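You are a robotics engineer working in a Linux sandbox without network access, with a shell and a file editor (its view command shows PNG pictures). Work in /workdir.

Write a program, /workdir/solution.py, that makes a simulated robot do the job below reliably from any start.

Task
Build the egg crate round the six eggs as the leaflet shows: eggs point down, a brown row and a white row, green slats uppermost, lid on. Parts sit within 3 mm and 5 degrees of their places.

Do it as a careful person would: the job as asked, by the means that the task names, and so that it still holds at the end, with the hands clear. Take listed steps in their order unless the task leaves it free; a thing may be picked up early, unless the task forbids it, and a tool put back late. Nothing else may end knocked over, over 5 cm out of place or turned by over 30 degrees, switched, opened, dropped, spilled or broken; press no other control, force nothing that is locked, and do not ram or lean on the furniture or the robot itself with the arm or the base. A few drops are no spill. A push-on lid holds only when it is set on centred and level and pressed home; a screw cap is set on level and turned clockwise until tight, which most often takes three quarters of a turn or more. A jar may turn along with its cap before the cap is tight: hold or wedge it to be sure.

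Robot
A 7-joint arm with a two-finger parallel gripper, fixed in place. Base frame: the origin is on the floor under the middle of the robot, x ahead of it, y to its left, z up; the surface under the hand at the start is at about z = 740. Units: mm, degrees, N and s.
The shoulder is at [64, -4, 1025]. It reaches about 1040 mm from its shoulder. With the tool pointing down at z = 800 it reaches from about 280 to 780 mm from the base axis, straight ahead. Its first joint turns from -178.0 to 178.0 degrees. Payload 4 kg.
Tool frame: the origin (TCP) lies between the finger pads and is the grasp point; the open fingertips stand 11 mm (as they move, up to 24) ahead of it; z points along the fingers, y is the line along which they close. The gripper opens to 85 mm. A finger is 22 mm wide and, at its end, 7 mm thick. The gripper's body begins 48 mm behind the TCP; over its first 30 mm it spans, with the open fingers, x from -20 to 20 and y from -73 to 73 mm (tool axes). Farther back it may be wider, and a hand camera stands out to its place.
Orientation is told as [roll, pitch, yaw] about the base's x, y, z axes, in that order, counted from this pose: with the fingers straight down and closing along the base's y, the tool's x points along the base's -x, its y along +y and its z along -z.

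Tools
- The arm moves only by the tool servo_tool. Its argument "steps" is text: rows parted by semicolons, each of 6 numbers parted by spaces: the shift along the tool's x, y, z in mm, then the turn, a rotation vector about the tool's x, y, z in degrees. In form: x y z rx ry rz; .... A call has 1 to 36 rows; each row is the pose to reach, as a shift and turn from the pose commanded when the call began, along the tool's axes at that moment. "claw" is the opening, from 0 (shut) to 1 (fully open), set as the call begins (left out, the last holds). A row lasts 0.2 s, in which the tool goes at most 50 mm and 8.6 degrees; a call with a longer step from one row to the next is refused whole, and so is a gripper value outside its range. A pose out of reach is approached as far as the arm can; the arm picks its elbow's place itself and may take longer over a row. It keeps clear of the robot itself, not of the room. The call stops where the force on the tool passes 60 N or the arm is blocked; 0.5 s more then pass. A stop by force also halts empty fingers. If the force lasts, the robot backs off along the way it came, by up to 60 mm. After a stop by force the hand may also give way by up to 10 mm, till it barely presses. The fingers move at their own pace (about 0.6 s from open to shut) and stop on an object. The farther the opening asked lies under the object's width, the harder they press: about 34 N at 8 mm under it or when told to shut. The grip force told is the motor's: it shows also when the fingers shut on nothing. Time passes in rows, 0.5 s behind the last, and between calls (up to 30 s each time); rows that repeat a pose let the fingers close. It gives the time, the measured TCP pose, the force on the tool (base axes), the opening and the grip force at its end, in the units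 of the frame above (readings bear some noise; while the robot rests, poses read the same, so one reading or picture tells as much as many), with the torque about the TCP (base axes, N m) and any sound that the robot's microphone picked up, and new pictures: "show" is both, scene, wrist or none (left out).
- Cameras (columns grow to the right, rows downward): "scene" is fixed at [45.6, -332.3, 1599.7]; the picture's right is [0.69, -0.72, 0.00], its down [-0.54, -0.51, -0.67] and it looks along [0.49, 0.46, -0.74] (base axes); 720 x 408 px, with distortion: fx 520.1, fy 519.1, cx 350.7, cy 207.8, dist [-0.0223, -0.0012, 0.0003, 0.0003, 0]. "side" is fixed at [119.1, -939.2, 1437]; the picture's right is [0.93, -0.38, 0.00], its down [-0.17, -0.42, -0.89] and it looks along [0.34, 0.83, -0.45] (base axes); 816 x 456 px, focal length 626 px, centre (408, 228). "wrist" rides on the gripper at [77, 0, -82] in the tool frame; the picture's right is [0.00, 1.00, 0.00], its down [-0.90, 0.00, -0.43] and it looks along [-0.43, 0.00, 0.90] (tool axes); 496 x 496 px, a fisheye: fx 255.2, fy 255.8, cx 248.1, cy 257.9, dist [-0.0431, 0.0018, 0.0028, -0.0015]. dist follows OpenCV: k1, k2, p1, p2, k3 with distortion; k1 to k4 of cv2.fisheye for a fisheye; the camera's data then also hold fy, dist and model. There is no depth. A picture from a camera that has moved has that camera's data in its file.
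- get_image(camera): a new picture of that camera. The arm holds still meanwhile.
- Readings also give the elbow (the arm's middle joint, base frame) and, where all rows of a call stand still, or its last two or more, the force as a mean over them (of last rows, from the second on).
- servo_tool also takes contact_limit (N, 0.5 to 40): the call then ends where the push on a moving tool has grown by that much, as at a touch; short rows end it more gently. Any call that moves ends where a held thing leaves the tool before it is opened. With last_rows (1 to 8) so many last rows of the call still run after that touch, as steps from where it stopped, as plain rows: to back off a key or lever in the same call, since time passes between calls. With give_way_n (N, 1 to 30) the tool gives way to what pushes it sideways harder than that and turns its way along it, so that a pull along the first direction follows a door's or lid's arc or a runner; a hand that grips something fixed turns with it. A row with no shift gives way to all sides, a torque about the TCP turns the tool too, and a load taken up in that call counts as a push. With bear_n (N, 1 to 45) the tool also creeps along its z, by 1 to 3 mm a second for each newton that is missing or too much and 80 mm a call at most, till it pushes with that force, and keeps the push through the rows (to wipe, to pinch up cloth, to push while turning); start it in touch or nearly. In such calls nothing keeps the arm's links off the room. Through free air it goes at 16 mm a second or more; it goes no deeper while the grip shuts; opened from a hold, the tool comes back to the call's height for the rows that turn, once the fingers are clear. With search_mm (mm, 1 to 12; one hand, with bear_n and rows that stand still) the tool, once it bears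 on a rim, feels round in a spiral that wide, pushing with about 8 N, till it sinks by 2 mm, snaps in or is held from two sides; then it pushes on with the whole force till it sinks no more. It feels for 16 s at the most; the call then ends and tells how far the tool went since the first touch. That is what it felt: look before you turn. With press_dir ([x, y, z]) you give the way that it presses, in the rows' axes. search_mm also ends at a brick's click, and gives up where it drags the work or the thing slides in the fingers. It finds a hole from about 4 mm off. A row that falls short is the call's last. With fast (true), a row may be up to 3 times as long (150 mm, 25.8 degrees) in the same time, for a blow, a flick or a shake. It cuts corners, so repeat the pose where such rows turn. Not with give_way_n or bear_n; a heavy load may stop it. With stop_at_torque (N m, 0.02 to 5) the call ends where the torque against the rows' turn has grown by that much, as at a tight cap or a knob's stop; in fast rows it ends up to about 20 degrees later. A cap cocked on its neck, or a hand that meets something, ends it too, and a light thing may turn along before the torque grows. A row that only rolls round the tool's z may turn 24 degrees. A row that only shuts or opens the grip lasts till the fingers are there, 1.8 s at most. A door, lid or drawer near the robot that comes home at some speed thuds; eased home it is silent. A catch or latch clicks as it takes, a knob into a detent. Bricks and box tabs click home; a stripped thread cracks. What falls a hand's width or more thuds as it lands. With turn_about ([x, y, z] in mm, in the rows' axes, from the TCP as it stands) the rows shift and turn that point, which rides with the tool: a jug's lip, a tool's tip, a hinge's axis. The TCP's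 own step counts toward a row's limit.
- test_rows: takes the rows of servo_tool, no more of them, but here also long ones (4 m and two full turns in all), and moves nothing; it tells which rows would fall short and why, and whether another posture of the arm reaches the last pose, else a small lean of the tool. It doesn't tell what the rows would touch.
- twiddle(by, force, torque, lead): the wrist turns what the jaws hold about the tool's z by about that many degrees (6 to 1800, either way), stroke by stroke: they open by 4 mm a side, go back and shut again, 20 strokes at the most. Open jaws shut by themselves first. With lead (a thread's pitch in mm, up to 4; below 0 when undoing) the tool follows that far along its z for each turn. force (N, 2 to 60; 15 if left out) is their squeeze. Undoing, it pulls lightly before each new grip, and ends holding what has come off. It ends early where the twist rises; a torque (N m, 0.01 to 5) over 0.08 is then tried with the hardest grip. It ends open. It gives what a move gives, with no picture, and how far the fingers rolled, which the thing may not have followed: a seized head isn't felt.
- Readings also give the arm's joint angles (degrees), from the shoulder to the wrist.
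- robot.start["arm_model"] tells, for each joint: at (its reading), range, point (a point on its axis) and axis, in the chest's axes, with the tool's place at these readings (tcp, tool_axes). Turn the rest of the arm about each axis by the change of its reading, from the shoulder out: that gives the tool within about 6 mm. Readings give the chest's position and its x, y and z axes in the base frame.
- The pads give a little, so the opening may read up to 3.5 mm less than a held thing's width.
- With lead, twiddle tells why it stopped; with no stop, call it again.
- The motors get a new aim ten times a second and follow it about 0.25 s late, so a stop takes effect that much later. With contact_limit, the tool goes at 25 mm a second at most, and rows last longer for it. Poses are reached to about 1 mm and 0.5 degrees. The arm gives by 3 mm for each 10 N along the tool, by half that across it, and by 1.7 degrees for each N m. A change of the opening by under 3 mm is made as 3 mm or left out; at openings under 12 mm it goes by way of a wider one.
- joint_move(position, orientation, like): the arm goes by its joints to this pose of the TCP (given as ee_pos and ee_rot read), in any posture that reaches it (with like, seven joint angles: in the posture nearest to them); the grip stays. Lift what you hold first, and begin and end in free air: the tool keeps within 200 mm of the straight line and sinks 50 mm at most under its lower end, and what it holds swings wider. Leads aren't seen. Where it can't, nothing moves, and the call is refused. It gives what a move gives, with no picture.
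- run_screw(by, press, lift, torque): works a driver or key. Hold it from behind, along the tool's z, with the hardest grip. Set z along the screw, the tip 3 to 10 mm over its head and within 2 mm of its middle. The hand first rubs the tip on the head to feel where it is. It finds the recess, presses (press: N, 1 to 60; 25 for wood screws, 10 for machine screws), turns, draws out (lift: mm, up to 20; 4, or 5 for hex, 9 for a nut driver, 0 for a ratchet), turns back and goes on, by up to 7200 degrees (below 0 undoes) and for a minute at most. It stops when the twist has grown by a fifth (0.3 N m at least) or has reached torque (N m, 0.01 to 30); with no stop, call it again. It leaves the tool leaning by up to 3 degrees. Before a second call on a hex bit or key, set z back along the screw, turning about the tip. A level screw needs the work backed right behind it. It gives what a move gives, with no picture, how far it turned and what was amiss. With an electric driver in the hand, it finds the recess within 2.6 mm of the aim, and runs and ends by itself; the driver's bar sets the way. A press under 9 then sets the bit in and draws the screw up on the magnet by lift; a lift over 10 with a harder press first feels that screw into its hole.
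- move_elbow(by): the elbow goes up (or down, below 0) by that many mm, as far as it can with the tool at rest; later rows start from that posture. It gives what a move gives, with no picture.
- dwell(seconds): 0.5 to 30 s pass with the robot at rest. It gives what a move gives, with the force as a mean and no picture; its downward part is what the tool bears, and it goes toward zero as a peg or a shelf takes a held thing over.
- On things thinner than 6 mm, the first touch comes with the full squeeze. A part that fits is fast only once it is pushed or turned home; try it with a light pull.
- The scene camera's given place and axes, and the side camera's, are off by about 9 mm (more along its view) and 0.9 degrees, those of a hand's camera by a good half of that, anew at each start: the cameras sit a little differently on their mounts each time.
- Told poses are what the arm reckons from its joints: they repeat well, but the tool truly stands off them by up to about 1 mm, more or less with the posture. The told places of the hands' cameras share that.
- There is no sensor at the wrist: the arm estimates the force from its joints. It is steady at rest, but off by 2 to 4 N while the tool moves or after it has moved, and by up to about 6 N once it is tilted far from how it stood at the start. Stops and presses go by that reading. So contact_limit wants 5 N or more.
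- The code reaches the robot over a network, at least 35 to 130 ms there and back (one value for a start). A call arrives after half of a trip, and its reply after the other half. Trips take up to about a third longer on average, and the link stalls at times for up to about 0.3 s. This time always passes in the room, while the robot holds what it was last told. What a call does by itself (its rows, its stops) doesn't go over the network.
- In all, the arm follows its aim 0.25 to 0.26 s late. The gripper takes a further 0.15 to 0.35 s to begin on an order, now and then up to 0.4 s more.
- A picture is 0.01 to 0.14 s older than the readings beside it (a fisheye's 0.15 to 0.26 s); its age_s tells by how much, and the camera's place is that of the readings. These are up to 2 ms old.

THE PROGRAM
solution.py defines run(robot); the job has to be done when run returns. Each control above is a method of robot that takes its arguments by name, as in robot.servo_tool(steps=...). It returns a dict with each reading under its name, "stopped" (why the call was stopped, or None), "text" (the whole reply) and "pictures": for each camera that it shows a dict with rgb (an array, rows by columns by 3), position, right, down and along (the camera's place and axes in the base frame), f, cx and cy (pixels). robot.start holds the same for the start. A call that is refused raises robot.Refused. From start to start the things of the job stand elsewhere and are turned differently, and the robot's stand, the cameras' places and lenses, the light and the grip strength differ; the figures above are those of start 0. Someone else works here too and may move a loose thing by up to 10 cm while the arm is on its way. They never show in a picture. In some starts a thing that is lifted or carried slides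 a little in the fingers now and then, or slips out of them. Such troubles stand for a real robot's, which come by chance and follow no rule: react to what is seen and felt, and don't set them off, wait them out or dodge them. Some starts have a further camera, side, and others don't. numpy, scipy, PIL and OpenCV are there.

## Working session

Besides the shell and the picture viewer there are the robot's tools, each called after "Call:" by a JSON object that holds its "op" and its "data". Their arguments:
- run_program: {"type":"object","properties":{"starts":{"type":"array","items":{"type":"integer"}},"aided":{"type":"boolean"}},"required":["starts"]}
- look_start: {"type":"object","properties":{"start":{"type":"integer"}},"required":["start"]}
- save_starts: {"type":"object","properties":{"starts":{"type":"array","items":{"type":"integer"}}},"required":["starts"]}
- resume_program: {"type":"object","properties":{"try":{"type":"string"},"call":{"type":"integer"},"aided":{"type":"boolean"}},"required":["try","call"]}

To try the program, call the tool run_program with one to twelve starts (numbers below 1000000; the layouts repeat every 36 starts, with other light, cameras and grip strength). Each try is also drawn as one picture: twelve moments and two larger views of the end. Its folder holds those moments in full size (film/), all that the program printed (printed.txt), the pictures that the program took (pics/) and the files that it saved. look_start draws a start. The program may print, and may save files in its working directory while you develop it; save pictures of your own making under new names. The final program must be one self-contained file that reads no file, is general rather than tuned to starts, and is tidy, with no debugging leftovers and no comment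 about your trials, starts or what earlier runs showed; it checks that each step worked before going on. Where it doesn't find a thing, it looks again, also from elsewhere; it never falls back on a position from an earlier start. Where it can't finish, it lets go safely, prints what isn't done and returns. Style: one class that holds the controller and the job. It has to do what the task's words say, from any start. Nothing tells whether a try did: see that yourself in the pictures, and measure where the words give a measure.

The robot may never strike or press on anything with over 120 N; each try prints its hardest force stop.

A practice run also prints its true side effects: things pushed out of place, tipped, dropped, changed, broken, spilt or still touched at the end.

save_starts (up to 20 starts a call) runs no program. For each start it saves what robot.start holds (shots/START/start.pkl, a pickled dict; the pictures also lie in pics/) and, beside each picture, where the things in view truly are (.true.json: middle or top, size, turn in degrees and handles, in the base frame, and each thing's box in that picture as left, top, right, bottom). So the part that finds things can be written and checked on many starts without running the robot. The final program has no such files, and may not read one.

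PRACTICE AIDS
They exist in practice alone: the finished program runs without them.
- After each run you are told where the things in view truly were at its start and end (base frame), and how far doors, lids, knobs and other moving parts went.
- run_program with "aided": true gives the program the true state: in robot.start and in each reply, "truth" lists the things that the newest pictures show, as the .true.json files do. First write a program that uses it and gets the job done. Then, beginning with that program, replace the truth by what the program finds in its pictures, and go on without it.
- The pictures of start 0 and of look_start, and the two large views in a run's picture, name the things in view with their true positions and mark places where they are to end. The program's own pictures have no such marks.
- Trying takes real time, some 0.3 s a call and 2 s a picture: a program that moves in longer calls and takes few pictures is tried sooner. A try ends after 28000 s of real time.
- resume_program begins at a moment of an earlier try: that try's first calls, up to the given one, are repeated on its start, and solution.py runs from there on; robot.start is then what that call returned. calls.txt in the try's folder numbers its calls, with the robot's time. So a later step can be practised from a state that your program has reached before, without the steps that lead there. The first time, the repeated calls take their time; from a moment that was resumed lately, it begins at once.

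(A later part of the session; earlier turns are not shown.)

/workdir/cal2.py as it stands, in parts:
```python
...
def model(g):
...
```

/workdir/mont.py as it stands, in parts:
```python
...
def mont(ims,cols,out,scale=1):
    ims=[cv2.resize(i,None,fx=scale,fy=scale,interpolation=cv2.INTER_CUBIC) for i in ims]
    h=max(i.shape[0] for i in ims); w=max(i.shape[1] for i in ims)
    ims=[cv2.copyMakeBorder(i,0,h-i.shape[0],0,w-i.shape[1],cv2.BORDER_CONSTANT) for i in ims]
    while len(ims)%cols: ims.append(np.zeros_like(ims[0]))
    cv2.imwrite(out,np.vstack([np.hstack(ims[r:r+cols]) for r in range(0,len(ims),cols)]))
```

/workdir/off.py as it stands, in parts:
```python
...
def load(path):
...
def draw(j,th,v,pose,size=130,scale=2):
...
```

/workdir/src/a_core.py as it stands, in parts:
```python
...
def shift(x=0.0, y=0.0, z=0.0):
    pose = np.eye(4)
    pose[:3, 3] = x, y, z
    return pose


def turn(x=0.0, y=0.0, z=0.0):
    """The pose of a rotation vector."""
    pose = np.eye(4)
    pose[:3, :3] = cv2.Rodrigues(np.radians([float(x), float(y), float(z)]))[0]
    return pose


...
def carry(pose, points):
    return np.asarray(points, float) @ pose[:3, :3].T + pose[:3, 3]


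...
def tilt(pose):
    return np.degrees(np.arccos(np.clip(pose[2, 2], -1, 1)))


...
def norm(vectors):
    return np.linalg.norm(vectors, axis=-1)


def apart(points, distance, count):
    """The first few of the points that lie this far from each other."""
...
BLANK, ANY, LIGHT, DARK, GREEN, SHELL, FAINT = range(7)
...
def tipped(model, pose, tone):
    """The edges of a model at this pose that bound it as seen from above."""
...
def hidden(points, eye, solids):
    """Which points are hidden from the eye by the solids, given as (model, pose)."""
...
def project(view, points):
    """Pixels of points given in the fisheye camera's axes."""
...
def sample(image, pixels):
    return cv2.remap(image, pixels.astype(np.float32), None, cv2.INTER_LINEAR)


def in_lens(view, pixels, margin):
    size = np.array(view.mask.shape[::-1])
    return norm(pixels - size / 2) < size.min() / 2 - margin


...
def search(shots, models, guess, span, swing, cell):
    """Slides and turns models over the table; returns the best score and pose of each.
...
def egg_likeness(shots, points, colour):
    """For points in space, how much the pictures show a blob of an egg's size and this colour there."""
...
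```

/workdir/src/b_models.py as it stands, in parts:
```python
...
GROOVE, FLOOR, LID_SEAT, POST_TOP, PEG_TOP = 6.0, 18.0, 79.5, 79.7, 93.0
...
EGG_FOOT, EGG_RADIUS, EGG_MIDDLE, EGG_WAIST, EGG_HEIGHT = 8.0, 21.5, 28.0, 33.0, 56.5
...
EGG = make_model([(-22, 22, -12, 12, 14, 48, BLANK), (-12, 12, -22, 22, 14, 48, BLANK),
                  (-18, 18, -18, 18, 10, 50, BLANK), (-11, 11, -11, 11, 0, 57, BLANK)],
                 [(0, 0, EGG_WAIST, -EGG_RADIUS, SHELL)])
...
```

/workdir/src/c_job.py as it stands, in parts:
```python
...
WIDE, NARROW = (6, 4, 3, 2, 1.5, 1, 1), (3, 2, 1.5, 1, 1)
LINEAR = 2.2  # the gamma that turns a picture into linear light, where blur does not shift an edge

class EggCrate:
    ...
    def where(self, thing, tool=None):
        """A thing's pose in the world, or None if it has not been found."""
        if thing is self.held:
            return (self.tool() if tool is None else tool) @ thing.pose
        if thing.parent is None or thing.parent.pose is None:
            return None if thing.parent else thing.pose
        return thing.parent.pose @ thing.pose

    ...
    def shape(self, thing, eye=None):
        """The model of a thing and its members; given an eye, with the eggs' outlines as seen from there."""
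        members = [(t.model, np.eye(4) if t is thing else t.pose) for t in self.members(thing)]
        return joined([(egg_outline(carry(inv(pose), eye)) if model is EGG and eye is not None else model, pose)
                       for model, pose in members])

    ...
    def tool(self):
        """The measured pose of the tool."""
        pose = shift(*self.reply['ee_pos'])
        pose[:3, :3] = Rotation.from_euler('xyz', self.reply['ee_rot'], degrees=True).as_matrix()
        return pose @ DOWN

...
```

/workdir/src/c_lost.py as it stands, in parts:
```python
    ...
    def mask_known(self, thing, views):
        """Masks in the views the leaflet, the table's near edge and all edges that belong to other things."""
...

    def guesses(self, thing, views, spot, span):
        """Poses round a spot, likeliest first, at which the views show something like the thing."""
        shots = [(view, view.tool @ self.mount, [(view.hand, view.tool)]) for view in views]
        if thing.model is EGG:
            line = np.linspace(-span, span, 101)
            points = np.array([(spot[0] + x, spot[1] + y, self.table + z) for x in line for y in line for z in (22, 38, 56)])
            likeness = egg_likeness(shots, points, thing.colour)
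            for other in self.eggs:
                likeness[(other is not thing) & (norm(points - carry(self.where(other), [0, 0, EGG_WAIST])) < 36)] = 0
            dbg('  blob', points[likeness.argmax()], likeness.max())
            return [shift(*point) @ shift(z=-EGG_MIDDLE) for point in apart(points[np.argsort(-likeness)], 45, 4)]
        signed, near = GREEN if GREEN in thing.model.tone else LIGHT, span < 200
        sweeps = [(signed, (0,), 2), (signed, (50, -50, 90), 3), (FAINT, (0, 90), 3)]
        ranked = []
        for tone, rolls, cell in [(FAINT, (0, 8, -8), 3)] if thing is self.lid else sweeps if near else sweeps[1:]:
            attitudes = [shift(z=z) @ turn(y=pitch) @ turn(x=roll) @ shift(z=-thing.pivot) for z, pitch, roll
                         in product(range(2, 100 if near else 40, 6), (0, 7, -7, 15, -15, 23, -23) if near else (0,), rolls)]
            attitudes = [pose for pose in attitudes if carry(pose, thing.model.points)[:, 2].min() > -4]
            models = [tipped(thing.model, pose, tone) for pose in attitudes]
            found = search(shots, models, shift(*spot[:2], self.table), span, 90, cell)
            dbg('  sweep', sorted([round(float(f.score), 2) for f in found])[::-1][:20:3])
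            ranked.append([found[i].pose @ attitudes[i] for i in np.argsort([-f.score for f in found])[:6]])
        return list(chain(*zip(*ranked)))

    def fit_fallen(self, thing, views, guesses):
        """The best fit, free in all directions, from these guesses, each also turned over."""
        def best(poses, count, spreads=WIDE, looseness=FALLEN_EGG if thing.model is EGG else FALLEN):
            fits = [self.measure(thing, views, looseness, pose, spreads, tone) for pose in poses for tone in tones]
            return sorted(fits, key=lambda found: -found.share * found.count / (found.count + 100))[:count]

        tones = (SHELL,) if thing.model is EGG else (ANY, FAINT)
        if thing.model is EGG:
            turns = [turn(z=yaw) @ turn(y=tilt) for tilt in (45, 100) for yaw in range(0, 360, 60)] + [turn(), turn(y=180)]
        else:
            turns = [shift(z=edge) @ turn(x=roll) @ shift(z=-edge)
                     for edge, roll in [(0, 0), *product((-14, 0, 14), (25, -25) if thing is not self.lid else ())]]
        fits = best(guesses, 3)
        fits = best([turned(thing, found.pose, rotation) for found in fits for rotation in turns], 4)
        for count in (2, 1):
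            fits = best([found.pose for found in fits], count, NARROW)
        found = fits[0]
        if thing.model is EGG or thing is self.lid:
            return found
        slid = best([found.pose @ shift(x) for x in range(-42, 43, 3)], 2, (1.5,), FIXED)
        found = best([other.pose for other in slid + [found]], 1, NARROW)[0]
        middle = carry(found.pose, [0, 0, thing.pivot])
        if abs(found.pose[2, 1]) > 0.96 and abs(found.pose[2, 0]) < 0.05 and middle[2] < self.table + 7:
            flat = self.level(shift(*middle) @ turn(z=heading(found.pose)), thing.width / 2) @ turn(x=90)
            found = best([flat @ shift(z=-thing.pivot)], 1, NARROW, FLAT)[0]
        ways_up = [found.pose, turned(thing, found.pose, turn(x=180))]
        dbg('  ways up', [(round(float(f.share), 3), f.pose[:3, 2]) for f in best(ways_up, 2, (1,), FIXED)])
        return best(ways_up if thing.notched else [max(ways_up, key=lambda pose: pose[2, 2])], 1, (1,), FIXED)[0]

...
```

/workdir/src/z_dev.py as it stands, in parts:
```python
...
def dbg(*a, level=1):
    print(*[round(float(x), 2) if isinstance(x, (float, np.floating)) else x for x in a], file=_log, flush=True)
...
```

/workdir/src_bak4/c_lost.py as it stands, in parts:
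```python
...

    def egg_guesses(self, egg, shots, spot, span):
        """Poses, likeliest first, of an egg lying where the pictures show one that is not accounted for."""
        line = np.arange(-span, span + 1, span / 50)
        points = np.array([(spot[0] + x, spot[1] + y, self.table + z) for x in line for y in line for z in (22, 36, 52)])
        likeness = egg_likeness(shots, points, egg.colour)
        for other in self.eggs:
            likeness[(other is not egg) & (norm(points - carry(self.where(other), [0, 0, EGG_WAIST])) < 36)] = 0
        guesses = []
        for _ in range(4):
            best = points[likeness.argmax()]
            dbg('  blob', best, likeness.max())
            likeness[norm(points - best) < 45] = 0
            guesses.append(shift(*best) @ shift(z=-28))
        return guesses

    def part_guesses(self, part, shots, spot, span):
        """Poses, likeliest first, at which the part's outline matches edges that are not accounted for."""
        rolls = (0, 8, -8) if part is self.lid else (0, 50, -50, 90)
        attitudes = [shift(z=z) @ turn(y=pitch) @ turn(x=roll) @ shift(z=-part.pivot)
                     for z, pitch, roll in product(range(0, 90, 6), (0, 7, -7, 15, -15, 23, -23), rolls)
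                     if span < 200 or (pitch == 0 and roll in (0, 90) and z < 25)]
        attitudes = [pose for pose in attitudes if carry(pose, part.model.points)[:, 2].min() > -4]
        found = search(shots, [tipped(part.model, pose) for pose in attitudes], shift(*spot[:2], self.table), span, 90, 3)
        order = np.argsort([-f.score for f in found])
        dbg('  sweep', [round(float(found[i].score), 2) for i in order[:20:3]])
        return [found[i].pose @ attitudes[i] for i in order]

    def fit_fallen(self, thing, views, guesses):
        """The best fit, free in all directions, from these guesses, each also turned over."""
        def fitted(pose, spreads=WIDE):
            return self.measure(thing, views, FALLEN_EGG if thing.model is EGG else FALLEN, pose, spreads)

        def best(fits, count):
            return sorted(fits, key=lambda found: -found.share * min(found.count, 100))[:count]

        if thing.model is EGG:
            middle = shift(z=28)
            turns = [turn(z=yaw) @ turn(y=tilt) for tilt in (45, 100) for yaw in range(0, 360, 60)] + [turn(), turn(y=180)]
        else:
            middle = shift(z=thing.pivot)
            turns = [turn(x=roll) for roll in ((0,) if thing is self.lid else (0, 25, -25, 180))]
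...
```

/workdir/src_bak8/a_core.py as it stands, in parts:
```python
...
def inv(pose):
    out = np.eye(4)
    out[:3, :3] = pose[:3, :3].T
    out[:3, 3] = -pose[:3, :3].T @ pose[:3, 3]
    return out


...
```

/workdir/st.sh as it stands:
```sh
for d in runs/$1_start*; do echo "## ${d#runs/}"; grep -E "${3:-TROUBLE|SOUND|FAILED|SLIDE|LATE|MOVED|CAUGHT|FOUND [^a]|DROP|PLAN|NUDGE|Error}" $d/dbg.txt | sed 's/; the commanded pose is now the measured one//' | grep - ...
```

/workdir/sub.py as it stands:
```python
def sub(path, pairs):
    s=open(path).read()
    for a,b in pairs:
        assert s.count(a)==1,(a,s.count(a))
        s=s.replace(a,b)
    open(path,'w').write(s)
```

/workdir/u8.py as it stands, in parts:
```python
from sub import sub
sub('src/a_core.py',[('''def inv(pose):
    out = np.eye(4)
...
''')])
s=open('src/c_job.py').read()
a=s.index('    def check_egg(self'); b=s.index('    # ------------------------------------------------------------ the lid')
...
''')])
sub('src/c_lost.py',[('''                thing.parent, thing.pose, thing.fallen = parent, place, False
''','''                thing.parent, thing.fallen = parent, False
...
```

Call:
{"op": "run_program", "data": {"starts": [72,73,81], "aided": true}}

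```text
start 72: the program ran to its end; ended at 933 s after 424 calls; force stops 0; side effects: none; picture: runs/035_start72/film.png
truly, at the start (base frame, mm): egg crate frame middle [651.0, 237.0, 786.0], turned -87.0 degrees; long slat middle [541.0, 463.0, 763.0], turned -88.0 degrees; short slat middle [548.0, 37.0, 763.0], turned -86.0 degrees; long slat middle [585.0, 464.0, 763.0], turned -88.0 degrees; short slat middle [592.0, 41.0, 763.0], turned -86.0 degrees; long slat middle [629.0, 465.0, 763.0], turned -88.0 degrees; short slat middle [636.0, 44.0, 763.0], turned -86.0 degrees; long slat middle [673.0, 466.0, 763.0], turned -88.0 degrees; short slat middle [680.0, 47.0, 763.0], turned -86.0 degrees; long divider middle [717.0, 467.0, 762.0], turned -88.0 degrees; cross divider middle [724.0, 50.0, 762.0], turned -86.0 degrees; cross divider middle [768.0, 53.0, 762.0], turned -86.0 degrees; brown egg middle [502.0, -155.0, 776.0], turned -61.0 degrees; brown egg middle [568.0, -117.0, 776.0], turned -61.0 degrees; brown egg middle [635.0, -80.0, 776.0], turned -61.0 degrees; white egg middle [540.0, -221.0, 776.0], turned -61.0 degrees
truly, at the end (base frame, mm): egg crate frame middle [654.0, 238.0, 786.0], turned -88.0 degrees; long slat middle [714.0, 241.0, 773.0], turned -88.0 degrees; short slat middle [548.0, 37.0, 763.0], turned -86.0 degrees; long slat middle [584.0, 464.0, 763.0], turned -88.0 degrees; short slat middle [593.0, 40.0, 763.0], turned -86.0 degrees; long slat middle [629.0, 465.0, 763.0], turned -88.0 degrees; short slat middle [637.0, 40.0, 763.0], turned -86.0 degrees; long slat middle [673.0, 466.0, 763.0], turned -88.0 degrees; short slat middle [680.0, 47.0, 763.0], turned -86.0 degrees; long divider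 middle [717.0, 468.0, 762.0], turned -88.0 degrees; cross divider middle [723.0, 50.0, 762.0], turned -86.0 degrees; cross divider middle [768.0, 53.0, 762.0], turned -86.0 degrees; brown egg middle [502.0, -155.0, 776.0], turned -61.0 degrees; brown egg middle [568.0, -117.0, 776.0], turned -61.0 degrees; brown egg middle [635.0, -80.0, 776.0], turned -61.0 degrees; white egg middle [540.0, -221.0, 776.0], turned -61.0 degrees
The lid: dropped.
The lid: dropped.
The lid: dropped.
The lid: dropped.
The lid: dropped.
The lid: dropped.

start 73: the program ran to its end; ended at 2214 s after 620 calls; force stops 0; side effects: none; picture: runs/035_start73/film.png
truly, at the start (base frame, mm): egg crate frame middle [610.0, 238.0, 786.0], turned -96.0 degrees; long slat middle [575.0, 456.0, 763.0], turned -83.0 degrees; short slat middle [505.0, 52.0, 763.0], turned -98.0 degrees; long slat middle [618.0, 461.0, 763.0], turned -83.0 degrees; short slat middle [549.0, 46.0, 763.0], turned -98.0 degrees; long slat middle [662.0, 466.0, 763.0], turned -83.0 degrees; short slat middle [592.0, 40.0, 763.0], turned -98.0 degrees; long slat middle [706.0, 472.0, 763.0], turned -83.0 degrees; short slat middle [636.0, 35.0, 763.0], turned -98.0 degrees; long divider middle [749.0, 477.0, 762.0], turned -83.0 degrees; cross divider middle [679.0, 29.0, 762.0], turned -98.0 degrees; cross divider middle [723.0, 23.0, 762.0], turned -98.0 degrees; brown egg middle [611.0, -119.0, 776.0], turned -85.0 degrees; brown egg middle [687.0, -113.0, 776.0], turned -85.0 degrees; brown egg middle [762.0, -107.0, 776.0], turned -85.0 degrees; white egg middle [617.0, -195.0, 776.0], turned -85.0 degrees
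truly, at the end (base frame, mm): egg crate frame middle [615.0, 240.0, 786.0], turned -95.0 degrees; long slat middle [675.0, 233.0, 773.0], turned -95.0 degrees; short slat middle [505.0, 52.0, 763.0], turned -98.0 degrees; long slat middle [618.0, 461.0, 763.0], turned -83.0 degrees; short slat middle [548.0, 46.0, 763.0], turned -98.0 degrees; long slat middle [662.0, 466.0, 763.0], turned -83.0 degrees; short slat middle [592.0, 40.0, 763.0], turned -98.0 degrees; long slat middle [706.0, 472.0, 763.0], turned -83.0 degrees; short slat middle [636.0, 35.0, 763.0], turned -98.0 degrees; long divider middle [749.0, 477.0, 762.0], turned -83.0 degrees; cross divider middle [679.0, 29.0, 762.0], turned -98.0 degrees; cross divider middle [723.0, 23.0, 762.0], turned -98.0 degrees; brown egg middle [611.0, -119.0, 776.0], turned -85.0 degrees; brown egg middle [687.0, -113.0, 776.0], turned -85.0 degrees; brown egg middle [762.0, -107.0, 776.0], turned -85.0 degrees; white egg middle [617.0, -195.0, 776.0], turned -85.0 degrees
The lid: dropped.
The lid: dropped.
The lid: dropped.
The lid: dropped.
Trying again, since the arm fell short.
Trying again, since the arm fell short.
Trying again, since it is not to be seen.
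Trying again, since the arm fell short.

start 81: the program ran to its end; ended at 938 s after 387 calls; force stops 0; side effects: none; picture: runs/035_start81/film.png
truly, at the start (base frame, mm): egg crate frame middle [631.0, 241.0, 786.0], turned -86.0 degrees; long slat middle [503.0, 485.0, 763.0], turned -94.0 degrees; short slat middle [529.0, 48.0, 763.0], turned -89.0 degrees; long slat middle [547.0, 482.0, 763.0], turned -94.0 degrees; short slat middle [573.0, 49.0, 763.0], turned -89.0 degrees; long slat middle [591.0, 479.0, 763.0], turned -94.0 degrees; short slat middle [617.0, 50.0, 763.0], turned -89.0 degrees; long slat middle [635.0, 476.0, 763.0], turned -94.0 degrees; short slat middle [661.0, 50.0, 763.0], turned -89.0 degrees; long divider middle [679.0, 473.0, 762.0], turned -94.0 degrees; cross divider middle [705.0, 51.0, 762.0], turned -89.0 degrees; cross divider middle [749.0, 52.0, 762.0], turned -89.0 degrees; brown egg middle [508.0, -146.0, 776.0], turned -61.0 degrees; brown egg middle [575.0, -109.0, 776.0], turned -61.0 degrees; brown egg middle [641.0, -72.0, 776.0], turned -61.0 degrees; white egg middle [546.0, -213.0, 776.0], turned -61.0 degrees
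truly, at the end (base frame, mm): egg crate frame middle [633.0, 243.0, 786.0], turned -86.0 degrees; long slat middle [692.0, 247.0, 773.0], turned -86.0 degrees; short slat middle [529.0, 48.0, 763.0], turned -89.0 degrees; long slat middle [548.0, 482.0, 763.0], turned -94.0 degrees; short slat middle [573.0, 49.0, 763.0], turned -89.0 degrees; long slat middle [592.0, 479.0, 763.0], turned -94.0 degrees; short slat middle [617.0, 50.0, 763.0], turned -89.0 degrees; long slat middle [636.0, 476.0, 763.0], turned -94.0 degrees; short slat middle [661.0, 50.0, 763.0], turned -89.0 degrees; long divider middle [680.0, 473.0, 762.0], turned -94.0 degrees; cross divider middle [704.0, 51.0, 762.0], turned -89.0 degrees; cross divider middle [749.0, 52.0, 762.0], turned -89.0 degrees; brown egg middle [521.0, -138.0, 776.0], turned -60.0 degrees; brown egg middle [586.0, -99.0, 776.0], turned -58.0 degrees; brown egg middle [651.0, -60.0, 776.0], turned -58.0 degrees; white egg middle [561.0, -207.0, 775.0], turned -19.0 degrees
The long plain slat: it has slipped out of the fingers.
The lid: it has slipped out of the fingers.
The lid: dropped.
The lid: dropped.
The lid: dropped.
The lid: the fingers missed it.
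The lid: the fingers missed it.
The lid: the fingers missed it.
The lid: the fingers missed it.
The lid: the fingers missed it.
The lid: the fingers missed it.
The lid: the fingers missed it.
```

```bash
cd /workdir; sh st.sh 035 150 "TROUBLE|SOUND|FAILED|SLIDE|LATE|MOVED|CAUGHT|FOUND|DROP|PLAN|NUDGE|Error|^OK"
```

```text
## 035_start72
DROP lift [640. 688. 788.] 150.1
FOUND lid drop1 0.66/885 [640. 689. 755.] tilt 0 pitch 0 | err [640.2 688.5 755.2] tilt None t 169.7
FOUND at None False
OK lift 229.2
DROP over [652. 238. 850.] 279.3
FOUND lid drop2 0.56/553 [652. 237. 834.] tilt 1 pitch 1 | err [651.7 236.9 834. ] tilt None t 295.6
FOUND at frame False
OK over 329.3
DROP 0.3 [478. 515. 856.] 374.9
LATE [-1.93 -0.65  1.66  0.01 -0.32 -0.3 ] time_s: 389.0 | ee_pos: [435.9, 470.6, 891.2] | ee_rot: [0.1, 14.7, -128.7] | ft_force: [0.4, 0.6, 0.1] | t
FOUND lid drop3 0.78/845 [479. 517. 775.] tilt 10 pitch 6 | err [478.7 516.7 775.4] tilt None t 393.0
FOUND at None True
OK 0.3 450.4
DROP askew [662. 242. 850.] 501.1
FOUND lid drop4 0.63/480 [662. 243. 849.] tilt 1 pitch 0 | err [662.  243.3 848.7] tilt None t 518.2
FOUND at None True
OK askew 572.5
DROP 0.6 [555. 341. 859.] 619.3
FOUND lid drop5 0.23/498 [617. 443. 789.] tilt 5 pitch -4 | err [616.5 443.3 789. ] tilt None t 634.1
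FOUND lid drop6 0.26/709 [630. 463. 806.] tilt 18 pitch -17 | err [630.4 463.3 806. ] tilt None t 689.4
FOUND lid drop7 0.63/678 [516. 342. 795.] tilt 35 pitch -0 | err [516.3 341.8 794.5] tilt None t 716.1
FOUND at None True
OK 0.6 773.3
DROP side [658. 108. 864.] 821.3
FOUND lid drop8 0.59/614 [649.  93. 826.] tilt 20 pitch -20 | err [649.5  92.7 826.5] tilt None t 838.4
FOUND at None True
OK side 901.3
## 035_start73
DROP askew [620. 244. 850.] 163.7
FOUND lid drop1 0.65/528 [621. 245. 849.] tilt 1 pitch -1 | err [621.3 244.5 848.5] tilt None t 181.5
FOUND at None True
OK askew 236.7
DROP 0.45 [489. 429. 858.] 283.2
SOUND heard: thud t 284.5
FOUND lid drop2 0.71/928 [489. 431. 760.] tilt 3 pitch 1 | err [489.1 431.1 759.7] tilt None t 298.5
FOUND at None True
OK 0.45 357.1
DROP side [599. 110. 864.] 405.3
FOUND lid drop3 0.71/522 [600. 105. 830.] tilt 23 pitch 23 | err [599.5 105.  830.1] tilt None t 423.1
FOUND at None True
OK side 479.9
DROP 0.8 [560. 227. 860.] 528.4
FOUND lid drop4 0.22/498 [610. 211. 776.] tilt 3 pitch -2 | err [610.4 211.3 775.5] tilt None t 543.7
FOUND lid drop5 0.32/1019 [533. 809. 743.] tilt 0 pitch -0 | err [532.6 808.6 743. ] tilt None t 605.4
FOUND lid drop6 0.37/780 [706. 778. 750.] tilt 1 pitch 1 | err [705.5 777.7 750.5] tilt None t 634.0
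FOUND lid drop7 0.33/1030 [534. 807. 746.] tilt 1 pitch -1 | err [534.5 806.7 745.8] tilt None t 660.4
FOUND lid drop8 0.37/787 [706. 777. 751.] tilt 1 pitch 1 | err [705.7 777.4 751.3] tilt None t 724.4
FOUND lid drop9 0.41/1039 [ 934. -247.  746.] tilt 1 pitch -1 | err [ 934.3 -247.1  746.4] tilt None t 759.8
FOUND lid drop10 0.20/519 [776. 539. 821.] tilt 25 pitch 25 | err [775.6 538.9 821.4] tilt None t 788.7
FOUND lid drop11 0.28/486 [ 613. -332.  855.] tilt 26 pitch -25 | err [ 613.3 -331.7  854.7] tilt None t 872.8
LATE short time_s: 878.6 | ee_pos: [511.9, 351.1, 886.8] | ee_rot: [0.0, 20.1, -147.5] | ft_force: [0.2, 1.4, -0.7] | torque: [-0.13, -0.17, -0.19] | 
TROUBLE again the arm fell short
LATE short time_s: 881.5 | ee_pos: [512.0, 349.1, 934.8] | ee_rot: [-0.1, 18.5, -147.5] | ft_force: [1.0, 0.9, -0.6] | torque: [-0.13, 0.11, 0.02] | g
FOUND lid drop12 0.28/568 [625. 211. 766.] tilt 8 pitch -3 | err [624.7 211.1 766.3] tilt None t 896.6
FOUND lid drop13 0.41/790 [ 532. -247.  743.] tilt 2 pitch -0 | err [ 531.5 -247.   743.1] tilt None t 953.5
FOUND lid drop14 0.39/960 [534. 804. 746.] tilt 3 pitch -2 | err [534.1 804.4 746.1] tilt None t 983.2
FOUND lid drop15 0.29/500 [789. 539. 835.] tilt 6 pitch 6 | err [788.7 538.8 835.3] tilt None t 1013.6
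FOUND lid drop16 0.41/1039 [ 934. -247.  747.] tilt 1 pitch -1 | err [ 933.7 -246.6  747. ] tilt None t 1072.2
FOUND lid drop17 0.33/1031 [919. 514. 760.] tilt 10 pitch -1 | err [918.9 513.7 760.5] tilt None t 1102.4
FOUND lid drop18 0.37/785 [706. 778. 751.] tilt 1 pitch -1 | err [705.6 777.9 750.7] tilt None t 1129.6
FOUND lid drop19 0.38/813 [ 533. -247.  743.] tilt 2 pitch -1 | err [ 533.1 -247.5  743.5] tilt None t 1188.0
LATE short time_s: 1211.3 | ee_pos: [503.4, 337.1, 890.0] | ee_rot: [0.0, 16.7, -152.0] | ft_force: [-0.2, 0.7, 0.8] | torque: [-0.02, -0.12, 0.06] | 
TROUBLE again the arm fell short
LATE short time_s: 1214.2 | ee_pos: [505.0, 335.5, 938.2] | ee_rot: [-0.5, 15.1, -152.3] | ft_force: [-1.6, 1.1, 0.6] | torque: [-0.24, -0.27, -0.07] 
FOUND lid drop20 0.27/538 [625. 210. 765.] tilt 8 pitch -4 | err [625.2 210.5 765.4] tilt None t 1229.3
FOUND lid drop21 0.30/448 [788. 538. 851.] tilt 2 pitch -2 | err [787.7 538.4 850.8] tilt None t 1287.2
FOUND lid drop22 0.38/781 [706. 778. 750.] tilt 2 pitch 1 | err [705.8 778.1 750.1] tilt None t 1313.5
FOUND lid drop23 0.37/768 [ 533. -247.  745.] tilt 3 pitch -2 | err [ 532.7 -246.9  744.5] tilt None t 1346.8
FOUND lid drop24 0.37/787 [706. 778. 751.] tilt 1 pitch 1 | err [705.7 778.3 750.5] tilt None t 1409.8
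FOUND lid drop25 0.41/1039 [ 934. -247.  747.] tilt 1 pitch -1 | err [ 933.9 -247.   746.9] tilt None t 1445.5
FOUND lid drop26 0.19/789 [ 531. -220.  781.] tilt 7 pitch -1 | err [ 530.9 -220.4  780.6] tilt None t 1508.5
FOUND lid drop27 0.37/966 [532. 809. 743.] tilt 0 pitch -0 | err [532.4 809.  743.4] tilt None t 1536.7
TROUBLE again it is not to be seen
FOUND lid drop28 0.25/662 [605. 211. 791.] tilt 16 pitch 12 | err [605.  211.  791.1] tilt None t 1570.8
FOUND lid drop29 0.41/960 [534. 804. 747.] tilt 3 pitch -2 | err [533.7 804.1 746.6] tilt None t 1632.6
FOUND lid drop30 0.42/783 [ 532. -247.  743.] tilt 2 pitch -0 | err [ 531.7 -247.3  742.9] tilt None t 1663.3
FOUND lid drop31 0.40/856 [734. 807. 744.] tilt 2 pitch -1 | err [734.  806.6 744.4] tilt None t 1693.3
FOUND lid drop32 0.41/1039 [ 934. -247.  747.] tilt 1 pitch -1 | err [ 933.9 -246.8  746.7] tilt None t 1751.0
FOUND lid drop33 0.37/787 [706. 778. 750.] tilt 1 pitch 1 | err [705.6 778.3 750.3] tilt None t 1781.6
FOUND lid drop34 0.16/657 [660. 445. 791.] tilt 15 pitch -5 | err [659.6 444.6 790.6] tilt None t 1809.8
FOUND lid drop35 0.21/479 [ 436. -297.  837.] tilt 2 pitch -1 | err [ 435.9 -296.7  837.3] tilt None t 1890.4
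LATE short time_s: 1895.9 | ee_pos: [441.6, 324.4, 891.3] | ee_rot: [-0.3, 16.1, -155.3] | ft_force: [-0.7, -0.6, 0.8] | torque: [0.09, -0.17, 0.1] | 
TROUBLE again the arm fell short
LATE short time_s: 1898.8 | ee_pos: [442.7, 323.4, 944.6] | ee_rot: [-0.3, 11.0, -155.3] | ft_force: [-0.1, 0.0, 0.7] | torque: [-0.03, -0.19, -0.1] |
FOUND lid drop36 0.24/620 [622. 209. 776.] tilt 11 pitch -4 | err [622.1 209.  775.9] tilt None t 1913.9
FOUND lid drop37 0.41/793 [ 532. -247.  743.] tilt 2 pitch -1 | err [ 531.7 -247.4  743.1] tilt None t 1970.4
FOUND lid drop38 0.38/781 [706. 778. 750.] tilt 2 pitch -1 | err [705.8 778.  750.4] tilt None t 2001.4
FOUND lid drop39 0.36/1017 [533. 809. 743.] tilt 0 pitch -0 | err [532.7 808.5 743.3] tilt None t 2031.0
FOUND lid drop40 0.41/1039 [ 934. -246.  747.] tilt 1 pitch -1 | err [ 933.8 -246.5  747.2] tilt None t 2091.8
FOUND lid drop41 0.37/787 [706. 778. 751.] tilt 1 pitch -1 | err [705.5 778.  750.6] tilt None t 2124.3
FOUND lid drop42 0.31/436 [ 613. -334.  853.] tilt 25 pitch -25 | err [ 613.3 -334.1  853.5] tilt None t 2208.4
LATE short time_s: 2214.2 | ee_pos: [538.0, 354.7, 887.1] | ee_rot: [0.0, 21.7, -148.1] | ft_force: [0.0, 1.6, 1.3] | torque: [-0.34, 0.0, -0.22] | gr
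FAILED 0.8 the arm fell short
## 035_start81
TROUBLE long plain slat it has slipped out of the fingers 99.9 [503.8, 478.2, 826.2]
FOUND long plain slat drop1 0.85/767 [505. 485. 762.] tilt 0 pitch -0 | err [ 0.5  0.9 -0.8] tilt 0 t 118.2
FOUND at long rack False
TROUBLE lid it has slipped out of the fingers 189.6 [566.6, 683.8, 889.0]
FOUND lid drop2 0.67/860 [581. 690. 755.] tilt 1 pitch -0 | err [580.6 690.  755. ] tilt None t 206.6
FOUND at None False
DROP askew [640. 247. 850.] 245.1
FOUND lid drop3 0.51/529 [640. 247. 848.] tilt 0 pitch 0 | err [639.9 246.6 848.1] tilt None t 261.9
FOUND at None True
OK askew 316.2
DROP 0.45 [508. 430. 858.] 362.2
SOUND heard: thud t 363.6
FOUND lid drop4 0.56/791 [495. 438. 780.] tilt 17 pitch 2 | err [495.  438.1 779.5] tilt None t 377.5
FOUND at None True
OK 0.45 433.6
DROP side [641. 113. 863.] 481.9
FOUND lid drop5 0.30/618 [640. 103. 829.] tilt 11 pitch -5 | err [639.9 103.  829.5] tilt None t 499.2
FOUND lid drop6 0.37/636 [640. 103. 830.] tilt 12 pitch -7 | err [640.3 103.5 830.1] tilt None t 557.6
FOUND lid drop7 0.37/953 [534. 805. 745.] tilt 3 pitch -2 | err [534.  804.5 745. ] tilt None t 583.9
FOUND lid drop8 0.52/634 [ 532. -247.  745.] tilt 2 pitch -1 | err [ 532.1 -246.7  745.4] tilt None t 615.2
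FOUND at None True
LATE [ 3.09  0.89 -4.32  0.5   0.54  0.04] time_s: 636.8 | ee_pos: [528.4, -246.6, 820.4] | ee_rot: [1.4, 14.1, 179.0] | ft_force: [-0.1, 0.5, 7.7] | 
TROUBLE lid the fingers missed it 650.8 [524.3, -246.6, 765.7]
FOUND lid drop9 0.54/643 [ 531. -247.  744.] tilt 2 pitch 1 | err [ 531.5 -247.4  743.9] tilt None t 666.5
FOUND at None True
TROUBLE lid the fingers missed it 695.9 [525.6, -247.0, 777.3]
FOUND lid drop10 0.55/614 [ 532. -247.  744.] tilt 2 pitch 1 | err [ 531.5 -247.2  744.1] tilt None t 711.1
FOUND at None True
TROUBLE lid the fingers missed it 740.2 [524.5, -245.4, 777.2]
FOUND lid drop11 0.51/611 [ 532. -248.  744.] tilt 2 pitch 1 | err [ 531.5 -247.5  743.9] tilt None t 755.4
FOUND at None True
TROUBLE lid the fingers missed it 785.0 [524.0, -246.3, 776.9]
FOUND lid drop12 0.54/606 [ 531. -247.  744.] tilt 2 pitch 0 | err [ 531.3 -246.9  743.9] tilt None t 800.0
FOUND at None True
TROUBLE lid the fingers missed it 831.0 [524.4, -244.2, 777.5]
FOUND lid drop13 0.52/665 [ 532. -248.  744.] tilt 2 pitch 1 | err [ 531.5 -247.7  743.8] tilt None t 845.9
FOUND at None True
TROUBLE lid the fingers missed it 876.5 [524.7, -247.1, 776.4]
FOUND lid drop14 0.53/647 [ 531. -247.  744.] tilt 2 pitch 0 | err [ 531.5 -247.4  743.7] tilt None t 891.3
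FOUND at None True
TROUBLE lid the fingers missed it 920.2 [523.5, -245.1, 777.2]
LATE [-1.96 -0.45  1.91  0.33  0.    0.14] time_s: 931.6 | ee_pos: [351.9, -223.3, 898.3] | ee_rot: [-0.4, 15.0, 160.0] | ft_force: [-0.7, 0.3, 0.0] |
FOUND lid drop15 0.51/630 [ 532. -247.  744.] tilt 2 pitch 1 | err [ 531.6 -247.5  744.3] tilt None t 937.5
FOUND at None True
FAILED side the lid could not be set in
```

```bash
cd /workdir; grep -m2 "LATE short" runs/035_start73/dbg.txt | cut -c1-520; grep -B6 -m1 "LATE short" runs/035_start73/dbg.txt | cut -c1-130; cat e2.py; python3 - <<'E'
import pickle,cv2,numpy as np,types,sys
from off import *
ims=[]
for p in ('035_start73/drop4','035_start81/drop5','035_start72/drop5'):
    st,m=pickle.load(open('runs/%s.pkl'%p,'rb'))
    ims+=[cv2.resize(np.ascontiguousarray(v.rgb[:400,:,::-1]),None,fx=0.85,fy=0.85,interpolation=cv2.INTER_AREA) for v in m['views']]
mont(ims,3,'v/m.png')
E
```

```text
LATE short time_s: 878.6 | ee_pos: [511.9, 351.1, 886.8] | ee_rot: [0.0, 20.1, -147.5] | ft_force: [0.2, 1.4, -0.7] | torque: [-0.13, -0.17, -0.19] | grip_width: 0.0 | grasp_force: 25.9 | joint angles: [175.4, -64.6, 93.6, 99.2, 83.4, 73.3, -63.4] | elbow: [437.0, -18.1, 1211.1] | out of reach, approached as far as the arm can: row 13 (row 13: joint 1 at its end (1 is at the shoulder); short by 24.0 mm and 3.0 degrees) | joints allow a turn about the tool's z of: [110.0, -240.0] | chest position: [0.0, 0.0, 1024.8]
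LATE short time_s: 881.5 | ee_pos: [512.0, 349.1, 934.8] | ee_rot: [-0.1, 18.5, -147.5] | ft_force: [1.0, 0.9, -0.6] | torque: [-0.13, 0.11, 0.02] | grip_width: 0.0 | grasp_force: 26.3 | joint angles: [175.4, -56.5, 96.0, 93.8, 72.1, 72.0, -56.1] | elbow: [406.9, -16.0, 1262.1] | out of reach, approached as far as the arm can: row 2 (row 2: joint 1 at its end (1 is at the shoulder); short by 7.0 mm and 5.0 degrees) | joints allow a turn about the tool's z of: [120.0, -230.0] | chest position: [0.0, 0.0, 1024.8] | c
  fit 72 view 95 lid [-0.35  0.5   1.28  0.31 -0.53  0.34] share 0.27/466
  fit 72 view 95 lid [-0.04 -0.02 -0.12 -0.07  0.04 -0.01] share 0.19/486
  fit 72 view 95 lid [ 0.09  0.01 -0.02 -0.02 -0.03 -0.03] share 0.28/486
  fit 72 view 95 lid [-2.02 -0.18  0.3   0.24  0.54  0.33] share 0.19/456
  fit 72 view 95 lid [-0.07 -0.03  0.03  0.01  0.01 -0.  ] share 0.28/461
FOUND lid drop11 0.28/486 [ 613. -332.  855.] tilt 26 pitch -25 | err [ 613.3 -331.7  854.7] tilt None t 872.8
LATE short time_s: 878.6 | ee_pos: [511.9, 351.1, 886.8] | ee_rot: [0.0, 20.1, -147.5] | ft_force: [0.2, 1.4, -0.7] | torque: [-0.
from off import *
from multiprocessing import Pool
def job(path):
    j,th,views,tr=load(path); t0=time.time()
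    spot=j.where(th)[:3,3]
    j.mask_known(th,views); t1=time.time()
    g=j.guesses(th,views,spot,110); t2=time.time()
    f=j.fit_fallen(th,views,g); t3=time.time()
    c=carry(f.pose,[0,0,28.2 if th.model is EGG else th.pivot])
    key=th.name.split()[-1]
    t=min([t for t in tr if key in t['name'] and 'frame' not in t['name']] or [dict(centre=[0,0,0],tilt=0,yaw=0)],key=lambda t:norm(c-t['centre']))
    out=''
    if th is not j.lid:
        th.parent=None; th.pose=tilted_about_y(f.pose) if th.model is EGG else f.pose
        try:
            w=j.plan(th)
            if w is None:
                touch,way=j.plan_nudge(th); raise RuntimeError('nudge %s tilt %.0f'%(way.round(),np.degrees(np.arccos(-touch[2,2]))))
            grip,goal=w; a,b=th.pose@grip.tool,goal@grip.tool
            d = lambda p: '(y%.0f t%.0f s%.2f)' % (tool_yaw(p), np.degrees(np.arccos(-p[2, 2])), strain(p))
            out=' '.join(map(str,('edges' if grip.by_edges else 'faces','%.0f/%.0f d%.2f'%(grip.width,grip.opening,grip.drawback),d(a),d(b),goal[:2,3].round(),goal[2,:3].round())))
        except RuntimeError as e: out=str(e)
    print(path[9:-4],th.name,'%.2f/%d'%(f.share,f.count),c.round(),'tilt %.0f'%np.degrees(np.arccos(f.pose[2,2])),'p%.0f'%np.degrees(np.arcsin(f.pose[2,0])),'| err',c-t['centre'],t['tilt'],'T %.0f %.0f %.0f'%(t2-t1,t3-t2,time.time()-t3),out,flush=True)
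    return draw(j,th,views[1],f.pose,100,1 if len(sys.argv)>2 else 2)
if __name__=='__main__':
    P=sorted(sum([glob.glob('runs/'+a) for a in sys.argv[1:]],[]))
    with Pool(2) as p: ims=p.map(job,P,1)
    mont(ims,8,'v/m.png')
```

View /workdir/v/m.png

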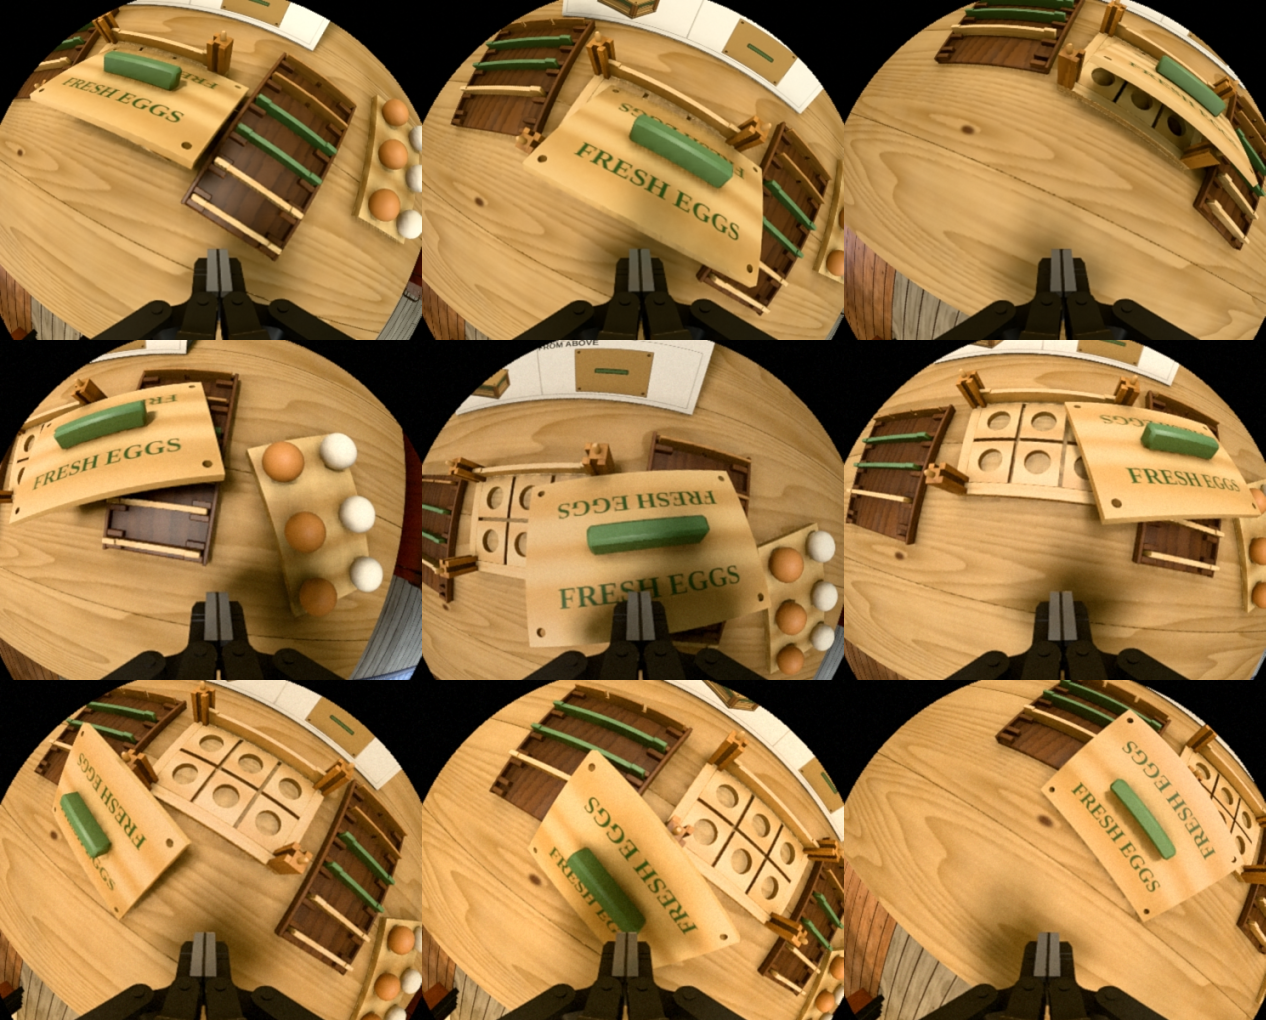

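```bash
cd /workdir; cp -r src src_bak9; python3 - <<'E'
from sub import sub
s=open('src/a_core.py').read().rstrip('\n')+'''


def greenness(shots, points):
    """For rows of points in space, how green they are in the picture that shows them least so."""
    least, count = np.inf, 0
    for view, camera, solids in shots:
        pixels = project(view, carry(inv(camera), points))
        colour = sample(cv2.GaussianBlur(view.image, (0, 0), 2), pixels)
        covered = hidden(points.reshape(-1, 3), camera[:3, 3], solids).reshape(points.shape[:2])
        seen = in_lens(view, pixels, 6) & ~covered
        least = np.minimum(least, np.where(seen, (colour[..., 1] - colour[..., 0]) / (colour.mean(-1) + 15), np.inf))
        count = count + seen
    return np.where(count > 1, least, -1)


'''
open('src/a_core.py','w').write(s)
s=open('src/c_lost.py').read()
a=s.index("    def guesses("); b=s.index("    def fit_fallen(")
s=s[:a]+'''    def egg_guesses(self, egg, shots, spot, span):
        line = np.linspace(-span, span, 101)
        points = np.array(list(product(spot[0] + line, spot[1] + line, self.table + np.array([22, 38, 56]))))
        likeness = egg_likeness(shots, points, egg.colour)
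        for other in self.eggs:
            likeness[(other is not egg) & (norm(points - carry(self.where(other), [0, 0, EGG_WAIST])) < 36)] = 0
        dbg('  blob', points[likeness.argmax()], likeness.max())
        return [shift(*point) @ shift(z=-EGG_MIDDLE) for point in apart(points[np.argsort(-likeness)], 45, 4)]

    def lid_guesses(self, shots, spot, span):
        """The lid is told by its handle, which is the thickest green thing outside the frame."""
        line = np.linspace(-span - 40, span + 40, 81)
        points = np.array(list(product(spot[0] + line, spot[1] + line, self.table + np.arange(10, 140, 6))))
        green = greenness(shots, points.reshape(len(line), -1, 3)).ravel() > GREEN_ENOUGH
        inside = (abs(carry(inv(self.frame.pose), points)) < [102, 74, PEG_TOP]).all(1)
        points = points[green & ~inside]
        crowd = norm(points[:, None] - points) < 50
        guesses = []
        for middle in apart(points[np.argsort(-crowd.sum(1))], 70, 3):
            handle = points[norm(points - middle) < 75]
            x, y, z = np.linalg.svd(handle - handle.mean(0), full_matrices=False)[2][0]
            pose = shift(*handle.mean(0)) @ turn(z=np.degrees(np.arctan2(y, x))) @ turn(y=-np.degrees(np.arcsin(z)))
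            guesses += [pose @ turn(x=roll) @ shift(z=-18) for roll in range(-50, 51, 10)]
        dbg('  handle', len(points), [g[:3, 3] for g in guesses[5::11]])
        return guesses

    def part_guesses(self, part, shots, spot, span):
        signed, near = GREEN if GREEN in part.model.tone else LIGHT, span < 200
        sweeps = [(signed, (0,), 2), (signed, (50, -50, 90), 3), (FAINT, (0, 90), 3)]
        heights, pitches = (range(2, 100, 6), (0, 7, -7, 15, -15, 23, -23)) if near else (range(2, 40, 6), (0,))
        ranked = []
        for tone, rolls, cell in sweeps if near else sweeps[1:]:
            attitudes = [shift(z=z) @ turn(y=pitch) @ turn(x=roll) @ shift(z=-part.pivot)
                         for z, pitch, roll in product(heights, pitches, rolls)]
            attitudes = [pose for pose in attitudes if carry(pose, part.model.points)[:, 2].min() > -4]
            models = [tipped(part.model, pose, tone) for pose in attitudes]
            found = search(shots, models, shift(*spot[:2], self.table), span, 90, cell)
            dbg('  sweep', sorted([round(float(f.score), 2) for f in found])[::-1][:20:3])
            ranked.append([found[i].pose @ attitudes[i] for i in np.argsort([-f.score for f in found])[:6]])
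        return list(chain(*zip(*ranked)))

    def guesses(self, thing, views, spot, span):
        """Poses round a spot, likeliest first, at which the views show something like the thing."""
        shots = [(view, view.tool @ self.mount, [(view.hand, view.tool)]) for view in views]
        if thing is self.lid:
            return self.lid_guesses(shots, spot, span)
        return (self.egg_guesses if thing.model is EGG else self.part_guesses)(thing, shots, spot, span)

'''+s[b:]
open('src/c_lost.py','w').write(s)
sub('src/c_job.py',[("LINEAR = 2.2 ","GREEN_ENOUGH = 0.0\nLINEAR = 2.2 ")])
E
cat > e33.py <<'E'
from off import *
from multiprocessing import Pool
def job(path):
    j,th,views,tr=load(path); t0=time.time()
    # in the real job the racks are empty by now
    spot=j.where(th)[:3,3]
    j.mask_known(th,views); t1=time.time()
    g=j.guesses(th,views,spot,110); t2=time.time()
    if not g: print(path,'none'); return np.zeros((200,200,3),np.uint8)
    f=j.fit_fallen(th,views,g); t3=time.time()
    shots=[(v,v.tool@j.mount,[(v.hand,v.tool)]) for v in views]
    gr=greenness(shots,carry(f.pose,[[(x,0,20) for x in (-30,0,30)]+[(x,y,8) for x in (-70,70) for y in (-15,15)]]))
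    print(path[9:-4],'%.2f/%d'%(f.share,f.count),f.pose[:3,3].round(),'tilt %.0f'%tilt(f.pose),'guess off',min(norm(x[:3,3]-f.pose[:3,3]) for x in g).round(),len(g),'T %.0f %.0f'%(t2-t1,t3-t2),(100*gr).round(),flush=True)
    return draw(j,th,views[1],f.pose,150,1)[::1,::1]
if __name__=='__main__':
    P=sorted(sum([glob.glob('runs/'+a) for a in sys.argv[1:]],[]))
    with Pool(2) as p: ims=p.map(job,P,1)
    mont([cv2.resize(i,(250,250),interpolation=cv2.INTER_AREA) for i in ims],5,'v/m.png')
E
time python3 e33.py '035_start72/drop[123458].pkl' '035_start73/drop[1234].pkl' '035_start81/drop[2345].pkl'
```

```text
start72/drop2 0.56/551 [652. 237. 818.] tilt 1 guess off 10.0 22 T 1 7 [[ 10.  12.  14. -21. -22. -26. -22.]]
start72/drop1 0.65/885 [640. 688. 739.] tilt 0 guess off 6.0 22 T 1 11 [[ 18.  17.  17. -25. -27. -27. -27.]]
start72/drop4 0.63/482 [662. 243. 833.] tilt 1 guess off 8.0 22 T 1 7 [[  9.  10.  12. -21. -22. -29. -22.]]
start72/drop3 0.78/845 [481. 516. 760.] tilt 10 guess off 5.0 33 T 1 12 [[ 10.  13.  15. -30. -39. -24. -25.]]
start72/drop8 0.59/612 [648.  98. 812.] tilt 20 guess off 6.0 11 T 1 5 [[ 15.  15.  14. -29. -33. -23. -23.]]
start72/drop5 0.58/747 [525. 339. 781.] tilt 35 guess off 2.0 33 T 1 10 [[ 10.  12.  16. -37. -30. -27. -24.]]
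start73/drop1 0.65/528 [621. 244. 833.] tilt 1 guess off 3.0 22 T 1 6 [[ 14.  14.  19. -19. -20. -22. -20.]]
start73/drop2 0.71/930 [490. 431. 744.] tilt 3 guess off 6.0 33 T 1 11 [[ 17.  17.  17. -21. -25. -23. -22.]]
start73/drop3 0.71/521 [600. 111. 815.] tilt 23 guess off 3.0 22 T 1 8 [[ 18.  18.  19. -20. -20. -24. -22.]]
start73/drop4 0.24/398 [598.  83. 815.] tilt 50 guess off 17.0 33 T 1 8 [[-57.  18. -36. -28. -32. -43. -42.]]
start81/drop2 0.68/860 [581. 690. 739.] tilt 1 guess off 6.0 33 T 1 14 [[ 21.  22.  19. -24. -36. -24. -24.]]
start81/drop3 0.51/528 [640. 246. 832.] tilt 0 guess off 8.0 22 T 1 7 [[ 17.  14.  13. -21. -25. -20. -19.]]
start81/drop5 0.67/699 [631. 102. 810.] tilt 26 guess off 2.0 11 T 1 5 [[ 17.  17.  19. -21. -21. -27. -24.]]
start81/drop4 0.57/788 [499. 437. 764.] tilt 17 guess off 4.0 33 T 1 11 [[ 11.  14.  16. -25. -35. -23. -23.]]
real	1m10.571s
user	2m13.068s
sys	0m1.423s
```

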